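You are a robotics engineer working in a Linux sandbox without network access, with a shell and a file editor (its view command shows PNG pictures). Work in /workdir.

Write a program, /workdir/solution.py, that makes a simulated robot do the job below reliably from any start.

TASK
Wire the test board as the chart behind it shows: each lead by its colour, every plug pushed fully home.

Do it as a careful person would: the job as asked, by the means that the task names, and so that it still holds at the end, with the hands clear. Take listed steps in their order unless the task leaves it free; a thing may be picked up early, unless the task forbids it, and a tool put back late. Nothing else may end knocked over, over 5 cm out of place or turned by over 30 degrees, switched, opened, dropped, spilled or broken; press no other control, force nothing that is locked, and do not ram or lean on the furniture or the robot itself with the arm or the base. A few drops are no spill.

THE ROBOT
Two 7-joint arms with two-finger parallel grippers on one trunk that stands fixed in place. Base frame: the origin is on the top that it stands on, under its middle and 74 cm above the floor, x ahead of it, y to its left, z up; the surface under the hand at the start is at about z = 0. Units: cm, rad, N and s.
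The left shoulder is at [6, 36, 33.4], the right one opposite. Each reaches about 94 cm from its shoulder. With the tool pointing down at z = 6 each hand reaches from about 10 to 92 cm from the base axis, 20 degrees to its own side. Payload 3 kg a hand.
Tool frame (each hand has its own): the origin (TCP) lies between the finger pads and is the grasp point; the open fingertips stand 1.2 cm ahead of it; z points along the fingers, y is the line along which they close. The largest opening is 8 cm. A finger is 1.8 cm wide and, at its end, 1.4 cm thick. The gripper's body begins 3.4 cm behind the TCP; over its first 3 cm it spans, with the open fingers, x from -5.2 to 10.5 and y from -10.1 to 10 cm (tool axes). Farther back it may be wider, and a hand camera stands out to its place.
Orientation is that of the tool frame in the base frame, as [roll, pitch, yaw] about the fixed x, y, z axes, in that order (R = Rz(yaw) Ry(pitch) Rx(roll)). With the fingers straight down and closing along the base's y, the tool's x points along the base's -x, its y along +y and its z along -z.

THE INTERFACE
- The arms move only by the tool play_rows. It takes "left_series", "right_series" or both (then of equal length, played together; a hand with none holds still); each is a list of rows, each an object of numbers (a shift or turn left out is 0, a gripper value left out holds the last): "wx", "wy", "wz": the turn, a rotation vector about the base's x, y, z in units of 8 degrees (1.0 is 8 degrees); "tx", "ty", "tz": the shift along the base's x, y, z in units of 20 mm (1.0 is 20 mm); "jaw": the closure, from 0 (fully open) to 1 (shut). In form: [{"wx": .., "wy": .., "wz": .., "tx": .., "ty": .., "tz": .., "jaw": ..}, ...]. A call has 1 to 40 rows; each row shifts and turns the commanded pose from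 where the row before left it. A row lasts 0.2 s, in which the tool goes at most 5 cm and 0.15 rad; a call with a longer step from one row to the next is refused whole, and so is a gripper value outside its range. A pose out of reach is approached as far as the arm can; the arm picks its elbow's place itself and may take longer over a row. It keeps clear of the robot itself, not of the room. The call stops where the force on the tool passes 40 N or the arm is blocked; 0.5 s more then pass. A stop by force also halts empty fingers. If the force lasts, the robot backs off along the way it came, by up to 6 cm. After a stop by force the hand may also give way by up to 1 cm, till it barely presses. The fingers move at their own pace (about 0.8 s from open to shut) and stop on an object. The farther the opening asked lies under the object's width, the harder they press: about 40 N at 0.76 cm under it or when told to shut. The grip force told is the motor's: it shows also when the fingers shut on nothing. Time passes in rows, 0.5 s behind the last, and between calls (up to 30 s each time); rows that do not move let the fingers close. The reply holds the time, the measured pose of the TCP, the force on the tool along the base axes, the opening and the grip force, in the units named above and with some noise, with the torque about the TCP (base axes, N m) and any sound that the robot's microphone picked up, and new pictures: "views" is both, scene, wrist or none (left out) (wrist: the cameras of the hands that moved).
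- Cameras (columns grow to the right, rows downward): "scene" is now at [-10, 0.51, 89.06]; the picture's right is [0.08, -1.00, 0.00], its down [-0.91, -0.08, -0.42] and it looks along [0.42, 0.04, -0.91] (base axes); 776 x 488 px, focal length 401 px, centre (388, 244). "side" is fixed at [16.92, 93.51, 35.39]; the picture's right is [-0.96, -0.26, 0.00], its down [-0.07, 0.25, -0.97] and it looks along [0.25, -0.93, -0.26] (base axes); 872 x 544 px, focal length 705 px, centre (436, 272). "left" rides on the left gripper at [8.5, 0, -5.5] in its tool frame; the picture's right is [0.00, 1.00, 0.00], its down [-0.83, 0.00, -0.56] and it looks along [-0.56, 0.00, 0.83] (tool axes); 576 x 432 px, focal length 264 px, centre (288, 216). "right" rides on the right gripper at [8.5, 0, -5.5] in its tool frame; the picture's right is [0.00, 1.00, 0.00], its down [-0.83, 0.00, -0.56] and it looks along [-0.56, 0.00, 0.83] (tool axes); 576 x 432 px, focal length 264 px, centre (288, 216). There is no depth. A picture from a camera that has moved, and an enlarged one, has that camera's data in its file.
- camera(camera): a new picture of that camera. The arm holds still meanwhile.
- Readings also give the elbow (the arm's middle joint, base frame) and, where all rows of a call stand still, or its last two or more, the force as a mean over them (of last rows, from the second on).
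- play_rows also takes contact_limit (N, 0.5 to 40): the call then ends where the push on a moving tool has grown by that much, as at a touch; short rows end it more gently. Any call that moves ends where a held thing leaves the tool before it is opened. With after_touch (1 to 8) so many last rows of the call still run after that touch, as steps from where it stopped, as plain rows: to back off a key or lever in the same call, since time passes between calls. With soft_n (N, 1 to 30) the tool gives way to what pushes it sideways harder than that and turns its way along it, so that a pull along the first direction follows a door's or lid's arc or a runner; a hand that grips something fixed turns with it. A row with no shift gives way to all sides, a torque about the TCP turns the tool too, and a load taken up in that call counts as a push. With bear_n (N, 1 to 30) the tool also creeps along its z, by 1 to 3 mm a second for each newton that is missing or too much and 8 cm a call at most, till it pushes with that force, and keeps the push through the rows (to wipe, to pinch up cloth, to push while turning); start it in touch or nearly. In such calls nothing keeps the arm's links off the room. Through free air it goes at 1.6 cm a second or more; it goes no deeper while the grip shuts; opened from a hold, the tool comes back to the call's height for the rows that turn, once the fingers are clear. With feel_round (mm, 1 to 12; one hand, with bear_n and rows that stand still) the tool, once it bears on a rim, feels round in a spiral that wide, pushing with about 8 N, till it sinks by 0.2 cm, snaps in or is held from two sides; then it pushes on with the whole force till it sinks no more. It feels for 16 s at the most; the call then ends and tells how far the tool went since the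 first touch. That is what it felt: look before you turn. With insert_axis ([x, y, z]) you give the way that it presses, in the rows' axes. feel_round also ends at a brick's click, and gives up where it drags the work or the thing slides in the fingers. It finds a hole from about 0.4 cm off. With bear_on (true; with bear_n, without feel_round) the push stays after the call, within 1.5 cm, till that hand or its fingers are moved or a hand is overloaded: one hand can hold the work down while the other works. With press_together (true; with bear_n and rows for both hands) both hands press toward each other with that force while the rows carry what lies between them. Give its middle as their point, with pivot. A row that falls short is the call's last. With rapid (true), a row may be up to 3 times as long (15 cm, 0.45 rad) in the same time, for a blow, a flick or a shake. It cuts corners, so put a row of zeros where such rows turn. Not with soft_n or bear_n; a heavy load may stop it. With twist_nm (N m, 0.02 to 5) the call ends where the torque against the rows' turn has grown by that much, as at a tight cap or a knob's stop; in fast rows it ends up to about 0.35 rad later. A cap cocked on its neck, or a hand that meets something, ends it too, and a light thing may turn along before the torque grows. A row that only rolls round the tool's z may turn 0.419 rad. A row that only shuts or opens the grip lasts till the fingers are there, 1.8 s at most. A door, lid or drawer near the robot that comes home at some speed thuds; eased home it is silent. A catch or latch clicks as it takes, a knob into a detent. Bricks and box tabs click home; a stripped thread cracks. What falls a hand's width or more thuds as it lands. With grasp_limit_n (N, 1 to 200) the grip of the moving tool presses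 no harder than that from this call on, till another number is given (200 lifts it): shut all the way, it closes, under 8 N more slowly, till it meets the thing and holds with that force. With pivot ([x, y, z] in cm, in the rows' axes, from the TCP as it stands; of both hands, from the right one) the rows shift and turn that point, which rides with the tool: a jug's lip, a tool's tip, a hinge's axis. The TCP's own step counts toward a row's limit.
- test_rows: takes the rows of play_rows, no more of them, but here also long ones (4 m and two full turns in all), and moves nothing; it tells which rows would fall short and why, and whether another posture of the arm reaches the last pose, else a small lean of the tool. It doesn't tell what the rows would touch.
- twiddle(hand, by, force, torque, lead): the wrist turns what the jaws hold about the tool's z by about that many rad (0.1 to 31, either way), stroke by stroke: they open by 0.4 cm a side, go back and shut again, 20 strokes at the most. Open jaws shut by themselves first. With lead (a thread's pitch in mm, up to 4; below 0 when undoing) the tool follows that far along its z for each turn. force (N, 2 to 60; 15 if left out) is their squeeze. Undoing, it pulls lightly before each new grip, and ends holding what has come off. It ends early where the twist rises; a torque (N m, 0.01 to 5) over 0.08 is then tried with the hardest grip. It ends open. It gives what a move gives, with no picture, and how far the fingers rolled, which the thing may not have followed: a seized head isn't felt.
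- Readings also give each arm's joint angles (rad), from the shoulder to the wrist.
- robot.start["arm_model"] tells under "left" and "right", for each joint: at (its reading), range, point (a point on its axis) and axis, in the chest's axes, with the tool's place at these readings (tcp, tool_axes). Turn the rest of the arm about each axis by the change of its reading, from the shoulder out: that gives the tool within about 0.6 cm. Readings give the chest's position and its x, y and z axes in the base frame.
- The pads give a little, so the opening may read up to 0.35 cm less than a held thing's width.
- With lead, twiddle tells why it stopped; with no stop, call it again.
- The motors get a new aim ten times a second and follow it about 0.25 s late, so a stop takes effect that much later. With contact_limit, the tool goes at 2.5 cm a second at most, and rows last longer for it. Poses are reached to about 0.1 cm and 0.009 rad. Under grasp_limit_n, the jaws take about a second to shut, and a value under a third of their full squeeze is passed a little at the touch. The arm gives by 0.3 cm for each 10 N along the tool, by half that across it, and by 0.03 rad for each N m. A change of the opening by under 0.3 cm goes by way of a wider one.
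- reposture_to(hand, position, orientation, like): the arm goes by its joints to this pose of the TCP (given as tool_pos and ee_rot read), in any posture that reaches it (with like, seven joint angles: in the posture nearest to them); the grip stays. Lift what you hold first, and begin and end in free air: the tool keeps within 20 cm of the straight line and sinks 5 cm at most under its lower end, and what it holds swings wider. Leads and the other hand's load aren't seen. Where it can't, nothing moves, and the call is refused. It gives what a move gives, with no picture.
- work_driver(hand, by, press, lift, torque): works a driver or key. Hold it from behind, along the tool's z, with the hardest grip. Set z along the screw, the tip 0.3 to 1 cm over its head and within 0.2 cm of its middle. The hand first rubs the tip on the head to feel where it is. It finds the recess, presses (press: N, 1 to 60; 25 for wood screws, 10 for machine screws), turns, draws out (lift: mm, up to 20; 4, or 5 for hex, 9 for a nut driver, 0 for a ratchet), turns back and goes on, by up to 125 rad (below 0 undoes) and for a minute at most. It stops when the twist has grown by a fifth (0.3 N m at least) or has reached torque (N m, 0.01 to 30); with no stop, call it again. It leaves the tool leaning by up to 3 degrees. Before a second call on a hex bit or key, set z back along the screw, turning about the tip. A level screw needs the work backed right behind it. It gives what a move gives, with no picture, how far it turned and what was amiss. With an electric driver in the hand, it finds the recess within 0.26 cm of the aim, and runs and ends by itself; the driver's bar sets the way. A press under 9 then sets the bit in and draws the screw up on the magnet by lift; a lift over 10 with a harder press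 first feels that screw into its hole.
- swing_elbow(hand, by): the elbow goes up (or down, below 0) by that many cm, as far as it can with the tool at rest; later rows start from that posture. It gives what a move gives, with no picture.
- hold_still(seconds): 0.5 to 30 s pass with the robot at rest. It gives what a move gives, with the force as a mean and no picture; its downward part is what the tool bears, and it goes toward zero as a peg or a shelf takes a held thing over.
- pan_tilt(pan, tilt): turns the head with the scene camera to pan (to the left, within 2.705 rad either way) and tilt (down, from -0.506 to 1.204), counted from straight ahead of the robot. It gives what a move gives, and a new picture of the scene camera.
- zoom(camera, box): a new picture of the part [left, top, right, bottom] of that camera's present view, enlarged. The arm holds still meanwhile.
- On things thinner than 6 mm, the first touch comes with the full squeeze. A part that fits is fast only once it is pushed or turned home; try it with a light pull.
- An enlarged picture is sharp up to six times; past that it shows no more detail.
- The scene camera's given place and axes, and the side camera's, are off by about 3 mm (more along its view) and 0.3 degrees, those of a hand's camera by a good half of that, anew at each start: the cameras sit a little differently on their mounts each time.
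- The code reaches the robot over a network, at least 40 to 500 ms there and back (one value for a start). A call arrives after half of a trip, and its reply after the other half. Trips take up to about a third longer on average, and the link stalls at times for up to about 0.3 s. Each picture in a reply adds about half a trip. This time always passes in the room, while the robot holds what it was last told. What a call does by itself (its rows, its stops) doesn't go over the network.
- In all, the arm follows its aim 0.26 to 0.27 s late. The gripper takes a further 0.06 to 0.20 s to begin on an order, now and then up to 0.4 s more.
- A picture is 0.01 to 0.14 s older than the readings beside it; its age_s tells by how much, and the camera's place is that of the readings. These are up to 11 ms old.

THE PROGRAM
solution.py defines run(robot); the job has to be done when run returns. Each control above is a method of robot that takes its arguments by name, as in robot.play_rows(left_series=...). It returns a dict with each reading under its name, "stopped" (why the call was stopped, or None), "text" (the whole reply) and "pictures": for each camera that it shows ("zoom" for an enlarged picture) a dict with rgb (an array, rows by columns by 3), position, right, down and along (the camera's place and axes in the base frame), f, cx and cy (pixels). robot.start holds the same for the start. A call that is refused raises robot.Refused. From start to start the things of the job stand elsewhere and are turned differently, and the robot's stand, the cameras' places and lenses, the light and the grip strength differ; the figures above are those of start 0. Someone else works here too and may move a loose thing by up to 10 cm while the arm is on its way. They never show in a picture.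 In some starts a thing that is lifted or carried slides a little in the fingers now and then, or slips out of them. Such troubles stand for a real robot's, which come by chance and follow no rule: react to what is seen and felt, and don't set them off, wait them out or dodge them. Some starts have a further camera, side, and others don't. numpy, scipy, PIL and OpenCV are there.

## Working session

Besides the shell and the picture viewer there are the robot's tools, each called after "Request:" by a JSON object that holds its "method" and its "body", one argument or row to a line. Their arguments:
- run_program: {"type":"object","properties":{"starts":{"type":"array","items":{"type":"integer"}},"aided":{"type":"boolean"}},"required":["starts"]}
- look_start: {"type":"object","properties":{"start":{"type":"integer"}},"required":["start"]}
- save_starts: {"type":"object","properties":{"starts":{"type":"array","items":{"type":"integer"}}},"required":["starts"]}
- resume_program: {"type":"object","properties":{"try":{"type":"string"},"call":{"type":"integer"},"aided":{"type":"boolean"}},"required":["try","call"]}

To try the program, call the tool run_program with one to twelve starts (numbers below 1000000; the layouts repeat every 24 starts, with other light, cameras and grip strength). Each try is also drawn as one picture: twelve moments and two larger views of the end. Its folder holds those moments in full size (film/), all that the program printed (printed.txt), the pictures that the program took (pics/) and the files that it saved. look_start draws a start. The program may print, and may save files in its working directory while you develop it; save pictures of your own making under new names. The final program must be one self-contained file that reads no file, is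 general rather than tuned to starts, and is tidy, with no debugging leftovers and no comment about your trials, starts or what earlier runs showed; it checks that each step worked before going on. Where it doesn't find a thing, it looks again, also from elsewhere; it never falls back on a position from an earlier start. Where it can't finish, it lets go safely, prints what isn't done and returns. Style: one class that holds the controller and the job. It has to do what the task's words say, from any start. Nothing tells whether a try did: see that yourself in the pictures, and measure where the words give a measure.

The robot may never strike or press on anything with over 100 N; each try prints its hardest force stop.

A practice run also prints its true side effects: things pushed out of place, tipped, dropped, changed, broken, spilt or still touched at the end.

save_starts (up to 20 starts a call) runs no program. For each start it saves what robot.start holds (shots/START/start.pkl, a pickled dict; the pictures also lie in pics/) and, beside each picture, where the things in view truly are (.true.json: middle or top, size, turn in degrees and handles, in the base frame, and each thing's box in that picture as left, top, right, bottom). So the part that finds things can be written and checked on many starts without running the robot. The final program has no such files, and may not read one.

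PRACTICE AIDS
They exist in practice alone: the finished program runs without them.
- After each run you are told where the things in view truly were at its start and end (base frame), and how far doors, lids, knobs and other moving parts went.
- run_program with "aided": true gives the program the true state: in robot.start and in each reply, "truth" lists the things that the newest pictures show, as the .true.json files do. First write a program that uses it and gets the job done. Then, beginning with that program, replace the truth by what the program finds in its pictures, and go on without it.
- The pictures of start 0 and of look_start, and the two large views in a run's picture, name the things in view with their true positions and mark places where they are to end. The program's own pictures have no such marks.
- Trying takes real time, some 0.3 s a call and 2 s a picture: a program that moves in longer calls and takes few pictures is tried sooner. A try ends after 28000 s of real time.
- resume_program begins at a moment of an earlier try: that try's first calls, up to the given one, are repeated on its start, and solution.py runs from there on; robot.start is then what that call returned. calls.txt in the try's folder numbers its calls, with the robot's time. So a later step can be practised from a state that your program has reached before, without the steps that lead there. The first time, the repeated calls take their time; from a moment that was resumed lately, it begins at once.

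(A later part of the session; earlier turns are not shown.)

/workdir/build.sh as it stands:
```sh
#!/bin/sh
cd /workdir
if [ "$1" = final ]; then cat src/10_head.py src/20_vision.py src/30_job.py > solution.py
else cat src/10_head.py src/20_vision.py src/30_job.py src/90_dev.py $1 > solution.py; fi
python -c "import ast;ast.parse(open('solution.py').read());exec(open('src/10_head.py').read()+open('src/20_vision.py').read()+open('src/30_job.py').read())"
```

```bash
cd /workdir && for s in 177 158; do echo "=== $s"; n=$(grep -n '\] !' runs/036_start$s/log.txt | head -1 | cut -d: -f1); sed -n "$((n-18)),$((n+14))p" runs/036_start$s/log.txt | cut -c1-200; done; echo === 161; n=$(grep -n '> check' runs/036_start161/log.txt | head -1 | cut -d: -f1); sed -n "$((n-14)),$((n))p" runs/036_start161/log.txt | cut -c1-200; grep -l "thud\|pop" runs/03[56]*/log.txt
```

```text
=== 177
[331]     play_rows right [43.06, 21.64, 5.21] [-1.4, -0.5, 0.5] 1.62 it sank and bears again, or is held from two sides; the comm snap [0.66, 0.0, 0.09]
[332] set_opening 2.02
[334] set_opening 3.02
[336] set_opening 5.51
[340] plugs g(31,32,37)
[341] > wire gL(31,32) r -2.0 sk0.00 ln0.21 bk0.35 sl0.8 cl0.30 g0.3
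[342]     right hand would fall short: row 4 (row 4: the arm is stretched; short by 2.9 cm and 0.0 rad; no clear posture reaches the last pose from here)
[343]     right hand would fall short: row 4 (row 4: the arm is stretched; short by 1.4 cm and 0.0 rad; no clear posture reaches the last pose from here; it does with the tool turned by [0.506, 0.0, 0
[348] measure [44.68 37.8   4.1 ]
[351]    fit [-0.06 -0.19 -0.01] 0.85 
[354] set_opening 1.65
[356]    fit [ 0.31 -0.23 -0.01  0.02] 0.89 
[358]     SHORT each, approached as far as the arm can: row 1, 2, 3 (row 1: the arm is stretched; short by 0.0 cm and 0.0 rad)
[360]    fit [ 0.15  0.   -0.13  0.03] 0.89 
[362]     SHORT each, approached as far as the arm can: row 1, 2, 3 (row 1: the arm is stretched; short by 0.0 cm and 0.0 rad)
[364]    fit [-0.02 -0.   -0.01  0.01] 0.89 
[365]     SHORT t of reach, approached as far as the arm can: row 4 (row 4: the arm is stretched; short by 0.5 cm and 0.0 rad)
[366]     SHORT f reach, approached as far as the arm can: row 2, 3 (row 2: the arm is stretched; short by 0.0 cm and 0.0 rad)
[367] ! the green plug did not go in
[370] set_opening 3.21
[372] set_opening 5.72
[376] plugs g(31,32,37)
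[378] > shift gL(31,32) l 1.5 ->(38,42) sk0.00 ln-0.25 bk0.35 sl0.8 cl0.30 g1.6
[381]    fit [ 0.26  0.07 -0.  ] 0.84 
[384] set_opening 1.65
[387] set_opening 3.22
[389] set_opening 5.74
[393] plugs g(38,41,38)
[394] > wire gL(38,41) l -5.5 sk-0.15 ln0.12 bk0.35 sl1.5 cl0.30 g1.5
[399] measure [44.95 38.11  4.02]
[402]    fit [ 0.26  0.12 -0.01] 0.84 
[405] set_opening 1.61
[407]    fit [ 0.29  0.04 -0.03  0.02] 0.85 
=== 158
=== 161
[221]    fit [0.28 0.09 0.03] 0.87 
[224] set_opening 1.63
[226]    fit [ 0.61 -0.05 -0.24  0.12] 0.66 
[228]     play_rows left [42.38, -8.34, 5.52] [-0.6, -0.4, 0.1] 1.63 it sank and bears again, or is held from two sides; the comm  [0.52, -0.01, 0.05]
[229] set_opening 1.99
[231] set_opening 3.01
[233] set_opening 5.48
[236]    fit [-0.29 -0.04 -0.03] 0.89 
[236] seat_of {gap=0.29 skew=-0.026}
[236] > press_home ({colour=white across=-0.132 home=False middle=[44.31 -8.28  4.  ]} 0.29)
[239] set_opening 1.11
[241]     play_rows left [41.14, -8.34, 4.92] [-9.4, 1.4, -0.4] 1.12  snap [0.49, 0.01, 0.09]
[244]    fit [ 0.1  -0.02  0.  ] 0.89 
[244] seat_of {gap=-0.096 skew=0.003}
[247] > check ()sed: invalid option -- '1'
Usage: sed [OPTION]... {script-only-if-no-other-script} [input-file]...

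  -n, --quiet, --silent
                 suppress automatic printing of pattern space
      --debug
                 annotate program execution
  -e script, --expression=script
                 add the script to the commands to be executed
  -f script-file, --file=script-file
                 add the contents of script-file to the commands to be executed
  --follow-symlinks
                 follow symlinks when processing in place
  -i[SUFFIX], --in-place[=SUFFIX]
                 edit files in place (makes backup if SUFFIX supplied)
  -l N, --line-length=N
                 specify the desired line-wrap length for the 'l' command
  --posix
                 disable all GNU extensions.
  -E, -r, --regexp-extended
                 use extended regular expressions in the script
                 (for portability use POSIX -E).
  -s, --separate
                 consider files as separate rather than as a single,
                 continuous long stream.
      --sandbox
                 operate in sandbox mode (disable e/r/w commands).
  -u, --unbuffered
                 load minimal amounts of data from the input files and flush
                 the output buffers more often
  -z, --null-data
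                 separate lines by NUL characters
      --help     display this help and exit
      --version  output version information and exit

If no -e, --expression, -f, or --file option is given, then the first
non-option argument is taken as the sed script to interpret.  All
remaining arguments are names of input files; if no input files are
specified, then the standard input is read.

GNU sed home page: <https://www.gnu.org/software/sed/>.
General help using GNU software: <https://www.gnu.org/gethelp/>.
```

```bash
cd /workdir && sed -n 1,32p runs/036_start158/log.txt | cut -c1-220; sed -n 1,32p runs/036_start158/joints.txt | cut -c1-130; sed -n '/^\[22[0-8]\]/p;/^\[21[0-9]\]/p' runs/036_start161/log.txt | cut -c1-250
```

```text
[13] measure [45.    1.54  4.09]
[16] plugs r(32,-15,-10) r(30,-25,-11|y18) y(28,-9,-1) y(27,-19,-4) g(35,23,-30|b15) g(29,14,-30) b(36,40,-0) b(36,30,-3|g10) w(30,8,21) w(34,-1,19)
[17] > shift gL(35,23) r -18.9 ->(31,34) sk0.00 ln0.21 bk0.35 sl1.5 cl0.30 g0.0
[19]     right hand would fall short: row 11 (row 11: the arm would meet the other arm; short by 5.6 cm and 0.0 rad; another posture of the arm reaches the last pose)
[19] ! the right arm has too little room to carry the green plug
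[21]     reposture_to right [40.03, -61.99, 42.05] [1.1, -0.4, -0.3] 3.15   
[23] plugs r(32,-15,-10) r(30,-25,-11|y18) y(28,-9,-1) y(27,-19,-4) g(35,23,-30|b15) g(29,14,-30) b(36,40,-0) b(36,30,-3|g10) w(30,8,21) w(34,-1,19)
[24] > draw_aside gL(35,23) r -15.3 ->(28,34) sk0.00 ln0.0 bk3.0 sl1.4 cl0.20 g3.2
[29] set_opening 0.51
[32] set_opening 3.19
[34] set_opening 5.70
[38] plugs r(32,-15,-10) r(30,-25,-11|y18) y(28,-9,-1) y(27,-19,-4) g(31,34,2|b12) g(29,14,-31) b(36,40,-0) b(36,30,-0) w(30,8,21) w(34,-1,18)
[39] > shift wL(30,8) r 6.9 ->(25,7) sk0.00 ln0.21 bk0.35 sl1.5 cl0.30 g0.0
[42]    fit [ 0.01 -0.11 -0.  ] 0.85 
[45] set_opening 1.59
[47]     play_rows right [24.65, 6.89, 1.91] [0.4, -1.2, 0.4] 1.59 the force on the tool changed by as much as was asked; the c  
[48] set_opening 3.22
[50] set_opening 5.70
[54] plugs r(32,-15,-10) r(30,-25,-11|y18) y(28,-9,-1) y(27,-19,-4) g(31,34,2|b12) g(29,14,-31) b(36,40,-0) b(36,30,-0) w(25,7,18) w(34,-1,16)
[55] > shift gR(29,14) r 7.4 ->(23,15) sk0.00 ln0.21 bk0.35 sl1.5 cl0.30 g0.0
[58]    fit [ 0.1  -0.08  0.  ] 0.82 
[61] set_opening 1.61
[64] set_opening 3.19
[66] set_opening 5.69
[69]     reposture_to right [40.0, -61.99, 42.01] [0.1, 0.6, 0.5] 5.69   
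[71] plugs r(32,-15,-10) r(30,-25,-11|y18) y(28,-9,-1) y(27,-19,-4) g(31,34,17|b11) g(23,15,-25) b(36,40,-0) b(36,30,-0) w(25,7,18) w(34,-1,17)
[72] > wire bR(36,30) r 5.7 sk0.00 ln0.21 bk0.35 sl1.5 cl0.30 g0.0
[77] measure [44.99  4.84  4.09]
[80]    fit [-0.03 -0.18 -0.01] 0.84 
[83] set_opening 1.62
[85]    fit [ 0.   -0.15  0.04  0.  ] 0.88 
[87]     play_rows right [43.35, 5.03, 4.98] [-0.3, 0.6, -0.2] 1.6 it sank and bears again, or is held from two sides; the comm snap [0.9, -0.03, 0.05]
1 l [40.1, 61.97, 42.14] [-0.087, -0.471, -0.475, 2.26, -0.216, 1.312, -0.461] [-0.4, -0.3, -0.3] 7.99
2 r [39.85, -61.88, 42.01] [-0.243, -0.45, -0.347, 2.272, -0.154, 1.299, -0.517] [0.1, 0.7, 0.7] 7.98
10 r [41.03, -2.66, 8.9] [0.175, 0.325, 0.513, 2.466, -0.932, 0.361, 1.532] [-0.5, 0.4, 0.7] 7.98
12 r [41.05, 5.34, 9.0] [0.3, 0.45, 0.536, 2.271, -0.885, 0.482, 1.578] [-1.3, 0.6, -0.7] 7.98
14 r [39.78, -61.95, 42.07] [-0.37, -0.438, -0.243, 2.278, -0.106, 1.288, -0.557] [-0.3, -0.4, -0.1] 7.98
18 r [34.5, 23.34, 9.71] [-1.292, -0.86, 2.356, 1.738, 0.506, 0.831, 1.408] [-0.1, -0.1, -0.4] 3.15
20 r [40.2, -61.98, 41.87] [-2.217, 1.21, 2.166, 2.18, -0.92, 1.799, 0.154] [1.2, 0.0, 0.7] 3.15
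25 r [31.93, 24.71, 9.48] [0.742, 0.716, 0.473, 1.758, -0.449, 0.771, 1.962] [0.0, 0.3, 0.3] 1.94
27 r [32.24, 24.7, 6.82] [0.801, 0.757, 0.398, 1.737, -0.408, 0.738, 1.93] [-0.1, 0.1, 0.2] 1.94
28 r [32.19, 24.67, 1.32] [0.925, 0.841, 0.253, 1.714, -0.33, 0.625, 1.887] [-1.2, -0.2, -0.3] 1.94
29 r [32.2, 24.66, 1.33] [0.925, 0.841, 0.253, 1.714, -0.33, 0.625, 1.887] [0.1, 0.2, -1.3] 0.51
30 r [27.93, 34.01, 3.45] [1.042, 1.007, 0.3, 1.333, -0.333, 0.85, 1.436] [-0.4, 0.0, -0.1] 0.51
31 r [27.89, 33.87, 1.45] [1.049, 1.044, 0.29, 1.321, -0.339, 0.826, 1.438] [0.7, -0.8, -1.6] 0.51
32 r [27.89, 33.87, 1.46] [1.049, 1.044, 0.291, 1.321, -0.339, 0.826, 1.438] [0.2, 0.3, -0.1] 3.19
33 r [28.0, 34.0, 2.98] [1.045, 1.016, 0.295, 1.328, -0.332, 0.845, 1.435] [0.8, -0.3, -0.2] 3.19
34 r [27.99, 33.99, 2.96] [1.045, 1.016, 0.295, 1.328, -0.332, 0.845, 1.435] [-0.5, -0.6, -0.3] 5.7
35 r [27.88, 33.83, 12.03] [1.023, 0.846, 0.325, 1.389, -0.291, 0.955, 1.421] [0.1, 0.6, 0.8] 5.7
36 r [40.01, -61.84, 41.91] [0.094, -0.525, -0.616, 2.264, -0.305, 1.333, -0.386] [-0.6, 0.3, 0.0] 5.7
40 r [29.85, 8.04, 9.67] [0.654, 0.307, 0.361, 2.44, -0.778, 0.328, 1.354] [-0.4, 0.6, -0.3] 3.2
43 r [30.17, 8.4, 6.71] [0.709, 0.4, 0.288, 2.393, -0.89, 0.291, 1.438] [0.2, -0.1, -0.5] 3.2
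44 r [30.03, 8.09, 1.91] [0.85, 0.524, 0.124, 2.337, -1.028, 0.206, 1.588] [-0.3, -1.0, 0.7] 3.2
45 r [30.04, 8.08, 1.91] [0.85, 0.524, 0.124, 2.339, -1.028, 0.206, 1.588] [0.4, -0.6, -0.4] 1.59
46 r [24.55, 6.86, 3.74] [0.955, 0.412, 0.148, 2.443, -0.925, 0.316, 1.977] [0.0, -0.3, -0.8] 1.59
47 r [24.65, 6.89, 1.91] [0.99, 0.468, 0.106, 2.414, -0.977, 0.29, 2.028] [0.4, -1.2, 0.4] 1.59
48 r [24.65, 6.89, 1.9] [0.99, 0.468, 0.105, 2.414, -0.977, 0.288, 2.028] [0.2, -0.2, -0.8] 3.22
49 r [24.66, 6.94, 3.43] [0.965, 0.422, 0.136, 2.436, -0.929, 0.311, 1.981] [0.4, -0.2, 0.9] 3.22
50 r [24.65, 6.94, 3.42] [0.965, 0.422, 0.136, 2.435, -0.929, 0.311, 1.981] [-0.6, 0.0, 0.3] 5.7
51 r [24.67, 6.83, 11.96] [0.855, 0.166, 0.298, 2.525, -0.604, 0.442, 1.695] [0.6, -0.4, 0.0] 5.7
52 r [39.89, -61.92, 42.18] [0.169, -0.557, -0.672, 2.255, -0.344, 1.354, -0.351] [-0.7, 1.4, 0.4] 5.7
56 r [29.3, 14.57, 9.49] [1.031, 0.433, 0.138, 2.15, -0.45, 0.644, 2.072] [-0.3, -1.4, -0.1] 3.19
59 r [29.22, 14.71, 6.93] [1.115, 0.489, 0.052, 2.14, -0.426, 0.586, 2.065] [-0.4, 0.1, -0.1] 3.19
60 r [29.17, 14.46, 1.71] [1.302, 0.613, -0.134, 2.124, -0.312, 0.459, 2.007] [-0.2, -0.3, 0.1] 3.19
[210] set_opening 2.99
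[212] set_opening 5.53
[215]     reposture_to left [40.0, 61.97, 42.03] [0.3, 0.7, 0.1] 5.53   
[217] plugs r(42,-41,29) r(47,-50,28) w(26,-5,3) w(23,-14,0)
[218] > wire wL(26,-5) l 0.0 sk0.00 ln0.21 bk0.35 sl1.5 cl0.30 g0.0
[218] measure [44.31 -8.33  4.19]
[221]    fit [0.28 0.09 0.03] 0.87 
[224] set_opening 1.63
[226]    fit [ 0.61 -0.05 -0.24  0.12] 0.66 
[228]     play_rows left [42.38, -8.34, 5.52] [-0.6, -0.4, 0.1] 1.63 it sank and bears again, or is held from two sides; the comm  [0.52, -0.01, 0.05]
```

```bash
cd /workdir && cp -r src src_v8 && ./build.sh final && cp solution.py final_v8.py && grep -n "open(\|_log\|pickle\|truth" solution.py; awk 'length>120' solution.py; python -m pyflakes solution.py 2>/dev/null; tail -3 solution.py
```

```text
def run(robot):
    Wiring(robot).run()
```

Request:
{"method": "run_program", "body": {
  "starts": [162,163,164,165,166,167,168,169]
}}

```text
start 162: the program ran to its end; ended at 925 s after 388 calls; force stops 0; side effects: none; picture: runs/037_start162/film.png
truly, at the start (base frame, cm): green lead middle [24.3, 18.8, 0.4]; green plug middle [36.1, 20.6, 0.8], turned -108.0 degrees; green plug middle [32.9, 10.5, 0.8], turned -107.0 degrees; yellow lead middle [14.6, -6.7, 0.3]; yellow plug middle [25.5, -1.4, 0.8], turned -82.0 degrees; yellow plug middle [25.0, -9.3, 0.8], turned -75.0 degrees; blue lead middle [24.1, 34.1, 0.3]; blue plug middle [33.5, 41.4, 0.8], turned -78.0 degrees; blue plug middle [35.6, 31.2, 0.8], turned -78.0 degrees; white lead middle [29.6, 7.5, 0.3]; white plug middle [40.6, 11.9, 0.8], turned -95.0 degrees; white plug middle [39.9, 1.6, 0.8], turned -94.0 degrees; red lead middle [17.8, -19.1, 0.3]; red plug middle [29.3, -16.9, 0.8], turned -101.0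 degrees; red plug middle [26.6, -26.7, 0.8], turned -105.0 degrees; wiring chart middle [62.4, -2.6, 13.3], turned -87.0 degrees
truly, at the end (base frame, cm): green lead middle [33.7, 19.9, 1.9]; green plug middle [43.7, 28.0, 4.1], turned -90.0 degrees; green plug middle [43.7, 11.6, 4.0], turned -91.0 degrees; yellow lead middle [33.8, -0.5, 1.9]; yellow plug middle [43.7, 8.4, 4.0], turned -91.0 degrees; yellow plug middle [43.7, -9.5, 4.0], turned -90.0 degrees; blue lead middle [33.5, 12.2, 2.1]; blue plug middle [43.7, 19.5, 4.0], turned -90.0 degrees; blue plug middle [43.7, 5.0, 4.0], turned -90.0 degrees; white lead middle [34.0, -8.2, 1.8]; white plug middle [43.7, 1.6, 4.0], turned -88.0 degrees; white plug middle [43.7, -18.0, 4.0], turned -90.0 degrees; red lead middle [34.9, -14.0, 2.4]; red plug middle [43.6, -1.6, 4.0], turned -90.0 degrees; red plug middle [43.6, -26.5, 4.0], turned -90.0 degrees
Trying again: the fingers met something beside the blue lead.

start 163: the program ran to its end; ended at 951 s after 387 calls; force stops 0; side effects: none; picture: runs/037_start163/film.png
truly, at the start (base frame, cm): green lead middle [17.9, 0.7, 0.3]; green plug middle [24.9, 10.2, 0.8], turned -62.0 degrees; green plug middle [29.7, 1.0, 0.8], turned -62.0 degrees; yellow lead middle [28.9, -8.3, 0.3]; yellow plug middle [37.6, -0.2, 0.8], turned -73.0 degrees; yellow plug middle [40.7, -10.1, 0.8], turned -73.0 degrees; blue lead middle [31.7, 39.0, 0.3]; blue plug middle [42.9, 43.1, 0.8], turned -96.0 degrees; blue plug middle [41.8, 32.7, 0.8], turned -96.0 degrees; white lead middle [30.7, -10.7, 0.4]; white plug middle [41.3, -5.4, 0.8], turned -90.0 degrees; white plug middle [41.2, -15.8, 0.8], turned -90.0 degrees; red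 lead middle [22.2, -21.4, 0.3]; red plug middle [32.3, -15.3, 0.8], turned -85.0 degrees; red plug middle [33.1, -25.7, 0.8], turned -85.0 degrees; wiring chart middle [62.0, -1.1, 13.3], turned -92.0 degrees
truly, at the end (base frame, cm): green lead middle [33.7, 19.9, 1.9]; green plug middle [43.7, 28.0, 4.0], turned -90.0 degrees; green plug middle [43.7, 11.6, 4.0], turned -90.0 degrees; yellow lead middle [33.8, -0.5, 1.9]; yellow plug middle [43.7, 8.3, 4.0], turned -90.0 degrees; yellow plug middle [43.7, -9.5, 4.1], turned -90.0 degrees; blue lead middle [33.5, 12.5, 1.9]; blue plug middle [43.7, 19.5, 4.0], turned -90.0 degrees; blue plug middle [43.7, 5.0, 3.9], turned -90.0 degrees; white lead middle [34.0, -8.0, 2.2]; white plug middle [43.7, 1.7, 4.1], turned -90.0 degrees; white plug middle [43.7, -18.0, 4.1], turned -90.0 degrees; red lead middle [34.9, -14.2, 2.3]; red plug middle [43.5, -1.7, 4.0], turned -87.0 degrees; red plug middle [43.6, -26.5, 4.0], turned -90.0 degrees

start 164: the program ran to its end; ended at 1284 s after 492 calls; force stops 0; side effects: none; picture: runs/037_start164/film.png
truly, at the start (base frame, cm): green lead middle [29.2, 24.2, 0.3]; green plug middle [39.1, 30.8, 0.8], turned -82.0 degrees; green plug middle [40.5, 20.5, 0.8], turned -82.0 degrees; yellow lead middle [18.8, 6.2, 0.4]; yellow plug middle [29.9, 10.8, 0.8], turned -90.0 degrees; yellow plug middle [29.1, 1.6, 0.8], turned -89.0 degrees; blue lead middle [24.2, 38.3, 0.3]; blue plug middle [31.7, 47.5, 0.8], turned -65.0 degrees; blue plug middle [36.1, 38.1, 0.8], turned -65.0 degrees; white lead middle [24.3, 8.0, 0.3]; white plug middle [32.8, 16.0, 0.8], turned -78.0 degrees; white plug middle [36.2, 6.0, 0.8], turned -74.0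 degrees; red lead middle [30.0, -24.0, 0.3]; red plug middle [38.2, -15.6, 0.8], turned -71.0 degrees; red plug middle [41.6, -25.4, 0.8], turned -71.0 degrees; wiring chart middle [62.7, 15.7, 13.3], turned -94.0 degrees
truly, at the end (base frame, cm): green lead middle [33.7, 29.9, 1.9]; green plug middle [43.7, 38.0, 4.0], turned -90.0 degrees; green plug middle [43.7, 21.6, 4.0], turned -90.0 degrees; yellow lead middle [33.7, 9.4, 2.1]; yellow plug middle [43.7, 18.3, 4.1], turned -90.0 degrees; yellow plug middle [43.7, 0.5, 4.0], turned -90.0 degrees; blue lead middle [33.5, 22.2, 2.0]; blue plug middle [43.7, 29.5, 4.0], turned -90.0 degrees; blue plug middle [43.8, 15.0, 4.0], turned -90.0 degrees; white lead middle [34.1, 1.9, 1.9]; white plug middle [43.7, 11.7, 4.0], turned -90.0 degrees; white plug middle [43.7, -8.0, 4.0], turned -90.0 degrees; red lead middle [35.1, -4.0, 1.9]; red plug middle [43.6, 8.4, 4.0], turned -90.0 degrees; red plug middle [43.6, -16.5, 4.0], turned -90.0 degrees

start 165: the program ran to its end; ended at 875 s after 347 calls; force stops 0; side effects: none; picture: runs/037_start165/film.png
truly, at the start (base frame, cm): green lead middle [24.5, 19.1, 0.3]; green plug middle [36.3, 20.3, 0.8], turned -110.0 degrees; green plug middle [32.7, 10.6, 0.8], turned -110.0 degrees; yellow lead middle [25.9, -7.1, 0.3]; yellow plug middle [35.5, 0.0, 0.8], turned -80.0 degrees; yellow plug middle [37.4, -10.3, 0.8], turned -80.0 degrees; blue lead middle [31.1, 42.1, 0.3]; blue plug middle [42.8, 44.2, 0.8], turned -106.0 degrees; blue plug middle [40.0, 34.2, 0.8], turned -106.0 degrees; white lead middle [21.4, -2.6, 0.4]; white plug middle [30.7, 4.7, 0.8], turned -77.0 degrees; white plug middle [32.9, -5.4, 0.8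], turned -78.0 degrees; red lead middle [34.0, -36.7, 0.3]; red plug middle [40.9, -27.3, 0.8], turned -63.0 degrees; red plug middle [45.7, -36.5, 0.8], turned -63.0 degrees; wiring chart middle [63.3, 1.9, 13.3], turned -89.0 degrees
truly, at the end (base frame, cm): green lead middle [33.6, 19.9, 1.9]; green plug middle [43.7, 28.0, 4.0], turned -90.0 degrees; green plug middle [43.7, 11.7, 4.0], turned -91.0 degrees; yellow lead middle [33.8, -0.5, 1.9]; yellow plug middle [43.7, 8.3, 4.0], turned -89.0 degrees; yellow plug middle [43.7, -9.4, 4.0], turned -91.0 degrees; blue lead middle [33.5, 12.4, 2.0]; blue plug middle [43.7, 19.5, 4.1], turned -90.0 degrees; blue plug middle [43.7, 5.1, 4.0], turned -92.0 degrees; white lead middle [34.0, -7.9, 2.1]; white plug middle [43.7, 1.8, 4.0], turned -91.0 degrees; white plug middle [43.7, -18.0, 4.0], turned -91.0 degrees; red lead middle [34.9, -14.1, 2.4]; red plug middle [43.6, -1.6, 4.0], turned -90.0 degrees; red plug middle [43.6, -26.5, 4.0], turned -90.0 degrees

start 166: the program ran to its end; ended at 1127 s after 453 calls; force stops 0; side effects: none; picture: runs/037_start166/film.png
truly, at the start (base frame, cm): green lead middle [25.7, 20.6, 0.4]; green plug middle [37.5, 20.4, 0.8], turned -116.0 degrees; green plug middle [32.9, 11.1, 0.8], turned -118.0 degrees; yellow lead middle [25.4, -8.7, 0.3]; yellow plug middle [32.8, 0.7, 0.8], turned -64.0 degrees; yellow plug middle [37.3, -8.7, 0.8], turned -64.0 degrees; blue lead middle [26.3, 24.9, 0.4]; blue plug middle [31.5, 35.1, 0.8], turned -54.0 degrees; blue plug middle [38.4, 27.1, 0.8], turned -59.0 degrees; white lead middle [30.1, 8.3, 0.3]; white plug middle [41.0, 13.0, 0.8], turned -94.0 degrees; white plug middle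 [40.5, 2.6, 0.8], turned -93.0 degrees; red lead middle [28.5, -21.2, 0.3]; red plug middle [40.2, -21.0, 0.8], turned -116.0 degrees; red plug middle [35.7, -30.4, 0.8], turned -116.0 degrees; wiring chart middle [64.1, -1.0, 13.3], turned -89.0 degrees
truly, at the end (base frame, cm): green lead middle [33.7, 19.8, 1.9]; green plug middle [43.7, 28.0, 4.0], turned -90.0 degrees; green plug middle [43.7, 11.6, 4.0], turned -90.0 degrees; yellow lead middle [33.8, -0.5, 1.8]; yellow plug middle [43.7, 8.3, 4.0], turned -90.0 degrees; yellow plug middle [43.7, -9.5, 4.0], turned -90.0 degrees; blue lead middle [33.5, 12.3, 2.0]; blue plug middle [43.7, 19.5, 4.0], turned -90.0 degrees; blue plug middle [43.7, 5.0, 4.0], turned -90.0 degrees; white lead middle [34.0, -8.1, 2.2]; white plug middle [43.8, 1.7, 4.0], turned -90.0 degrees; white plug middle [43.7, -18.0, 4.1], turned -90.0 degrees; red lead middle [35.1, -14.1, 1.8]; red plug middle [43.6, -1.6, 4.0], turned -90.0 degrees; red plug middle [43.6, -26.5, 4.0], turned -90.0 degrees

start 167: the program ran to its end; ended at 1065 s after 436 calls; force stops 0; side effects: none; picture: runs/037_start167/film.png
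truly, at the start (base frame, cm): green lead middle [22.6, 15.0, 0.3]; green plug middle [32.9, 20.9, 0.8], turned -86.0 degrees; green plug middle [33.6, 10.5, 0.8], turned -86.0 degrees; yellow lead middle [19.2, -15.9, 0.3]; yellow plug middle [28.1, -8.0, 0.8], turned -76.0 degrees; yellow plug middle [30.8, -18.1, 0.8], turned -73.0 degrees; blue lead middle [30.7, 35.9, 0.3]; blue plug middle [41.5, 40.8, 0.8], turned -92.0 degrees; blue plug middle [41.2, 30.4, 0.8], turned -92.0 degrees; white lead middle [29.0, -0.9, 0.3]; white plug middle [39.2, 5.2, 0.8], turned -85.0 degrees; white plug middle [40.1, -5.2, 0.8], turned -86.0 degrees; red lead middle [27.7, -21.7, 0.4]; red plug middle [37.8, -15.8, 0.8], turned -86.0 degrees; red plug middle [38.5, -26.2, 0.8], turned -87.0 degrees; wiring chart middle [62.5, 6.1, 13.3], turned -91.0 degrees
truly, at the end (base frame, cm): green lead middle [33.6, 20.0, 1.9]; green plug middle [43.7, 28.0, 4.0], turned -90.0 degrees; green plug middle [43.7, 11.7, 4.0], turned -92.0 degrees; yellow lead middle [33.7, -0.6, 2.0]; yellow plug middle [43.7, 8.3, 4.0], turned -90.0 degrees; yellow plug middle [43.8, -9.5, 4.0], turned -90.0 degrees; blue lead middle [33.5, 12.2, 2.0]; blue plug middle [43.7, 19.5, 4.0], turned -90.0 degrees; blue plug middle [43.7, 5.0, 4.0], turned -90.0 degrees; white lead middle [34.1, -8.2, 1.9]; white plug middle [43.7, 1.7, 4.0], turned -90.0 degrees; white plug middle [43.7, -18.0, 4.1], turned -91.0 degrees; red lead middle [34.9, -14.0, 2.6]; red plug middle [43.6, -1.6, 4.0], turned -90.0 degrees; red plug middle [43.5, -26.5, 4.1], turned -90.0 degrees

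start 168: the program ran to its end; ended at 862 s after 370 calls; force stops 0; side effects: none; picture: runs/037_start168/film.png
truly, at the start (base frame, cm): green lead middle [29.9, 10.4, 0.3]; green plug middle [36.0, 20.1, 0.8], turned -54.0 degrees; green plug middle [42.1, 11.6, 0.8], turned -54.0 degrees; yellow lead middle [16.2, -4.6, 0.5]; yellow plug middle [27.2, -1.6, 0.8], turned -100.0 degrees; yellow plug middle [26.4, -10.4, 0.8], turned -95.0 degrees; blue lead middle [26.5, 30.4, 0.3]; blue plug middle [33.9, 39.6, 0.8], turned -65.0 degrees; blue plug middle [38.3, 30.2, 0.8], turned -65.0 degrees; white lead middle [22.0, -4.0, 0.3]; white plug middle [30.7, 4.0, 0.8], turned -76.0 degrees; white plug middle [33.7, -6.0, 0.8], turned -72.0 degrees; red lead middle [14.3, -17.6, 0.3]; red plug middle [26.1, -17.2, 0.8], turned -115.0 degrees; red plug middle [21.7, -26.7, 0.8], turned -115.0 degrees; wiring chart middle [64.0, 2.1, 13.3], turned -89.0 degrees
truly, at the end (base frame, cm): green lead middle [33.7, 20.6, 1.9]; green plug middle [43.7, 28.0, 4.0], turned -90.0 degrees; green plug middle [43.7, 11.6, 4.0], turned -90.0 degrees; yellow lead middle [33.8, -0.6, 1.9]; yellow plug middle [43.7, 8.3, 4.0], turned -90.0 degrees; yellow plug middle [43.8, -9.5, 4.0], turned -90.0 degrees; blue lead middle [33.5, 12.3, 2.1]; blue plug middle [43.7, 19.5, 4.1], turned -90.0 degrees; blue plug middle [43.7, 5.0, 4.0], turned -90.0 degrees; white lead middle [34.0, -8.2, 1.9]; white plug middle [43.7, 1.6, 4.0], turned -88.0 degrees; white plug middle [43.7, -18.0, 4.0], turned -90.0 degrees; red lead middle [34.9, -14.0, 2.5]; red plug middle [43.6, -1.6, 4.0], turned -90.0 degrees; red plug middle [43.6, -26.5, 4.0], turned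 -90.0 degrees

start 169: the program ran to its end; ended at 980 s after 407 calls; force stops 0; side effects: none; picture: runs/037_start169/film.png
truly, at the start (base frame, cm): green lead middle [17.2, 10.6, 0.4]; green plug middle [27.1, 16.8, 0.8], turned -84.0 degrees; green plug middle [28.5, 6.6, 0.8], turned -84.0 degrees; yellow lead middle [23.4, -9.1, 0.3]; yellow plug middle [33.6, -3.0, 0.8], turned -85.0 degrees; yellow plug middle [34.5, -13.4, 0.8], turned -85.0 degrees; blue lead middle [29.9, 36.8, 0.3]; blue plug middle [40.8, 41.5, 0.8], turned -93.0 degrees; blue plug middle [40.3, 31.1, 0.8], turned -93.0 degrees; white lead middle [25.1, 13.5, 0.3]; white plug middle [35.1, 19.9, 0.8], turned -83.0 degrees; white plug middle [36.3, 9.6, 0.8], turned -83.0 degrees; red lead middle [33.2, -31.6, 0.3]; red plug middle [41.7, -23.6, 0.8], turned -73.0 degrees; red plug middle [44.7, -33.5, 0.8], turned -73.0 degrees; wiring chart middle [63.0, 11.4, 13.3], turned -91.0 degrees
truly, at the end (base frame, cm): green lead middle [33.6, 24.7, 2.1]; green plug middle [43.7, 33.0, 4.0], turned -90.0 degrees; green plug middle [43.7, 16.6, 4.0], turned -90.0 degrees; yellow lead middle [33.7, 4.4, 2.1]; yellow plug middle [43.7, 13.3, 4.0], turned -90.0 degrees; yellow plug middle [43.7, -4.5, 4.0], turned -90.0 degrees; blue lead middle [33.5, 17.2, 1.9]; blue plug middle [43.7, 24.5, 4.0], turned -90.0 degrees; blue plug middle [43.7, 10.0, 4.0], turned -90.0 degrees; white lead middle [34.1, -3.2, 1.9]; white plug middle [43.7, 6.7, 4.0], turned -90.0 degrees; white plug middle [43.7, -13.0, 4.0], turned -90.0 degrees; red lead middle [35.1, -9.0, 1.8]; red plug middle [43.6, 3.4, 4.0], turned -90.0 degrees; red plug middle [43.6, -21.5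, 4.0], turned -90.0 degrees
```

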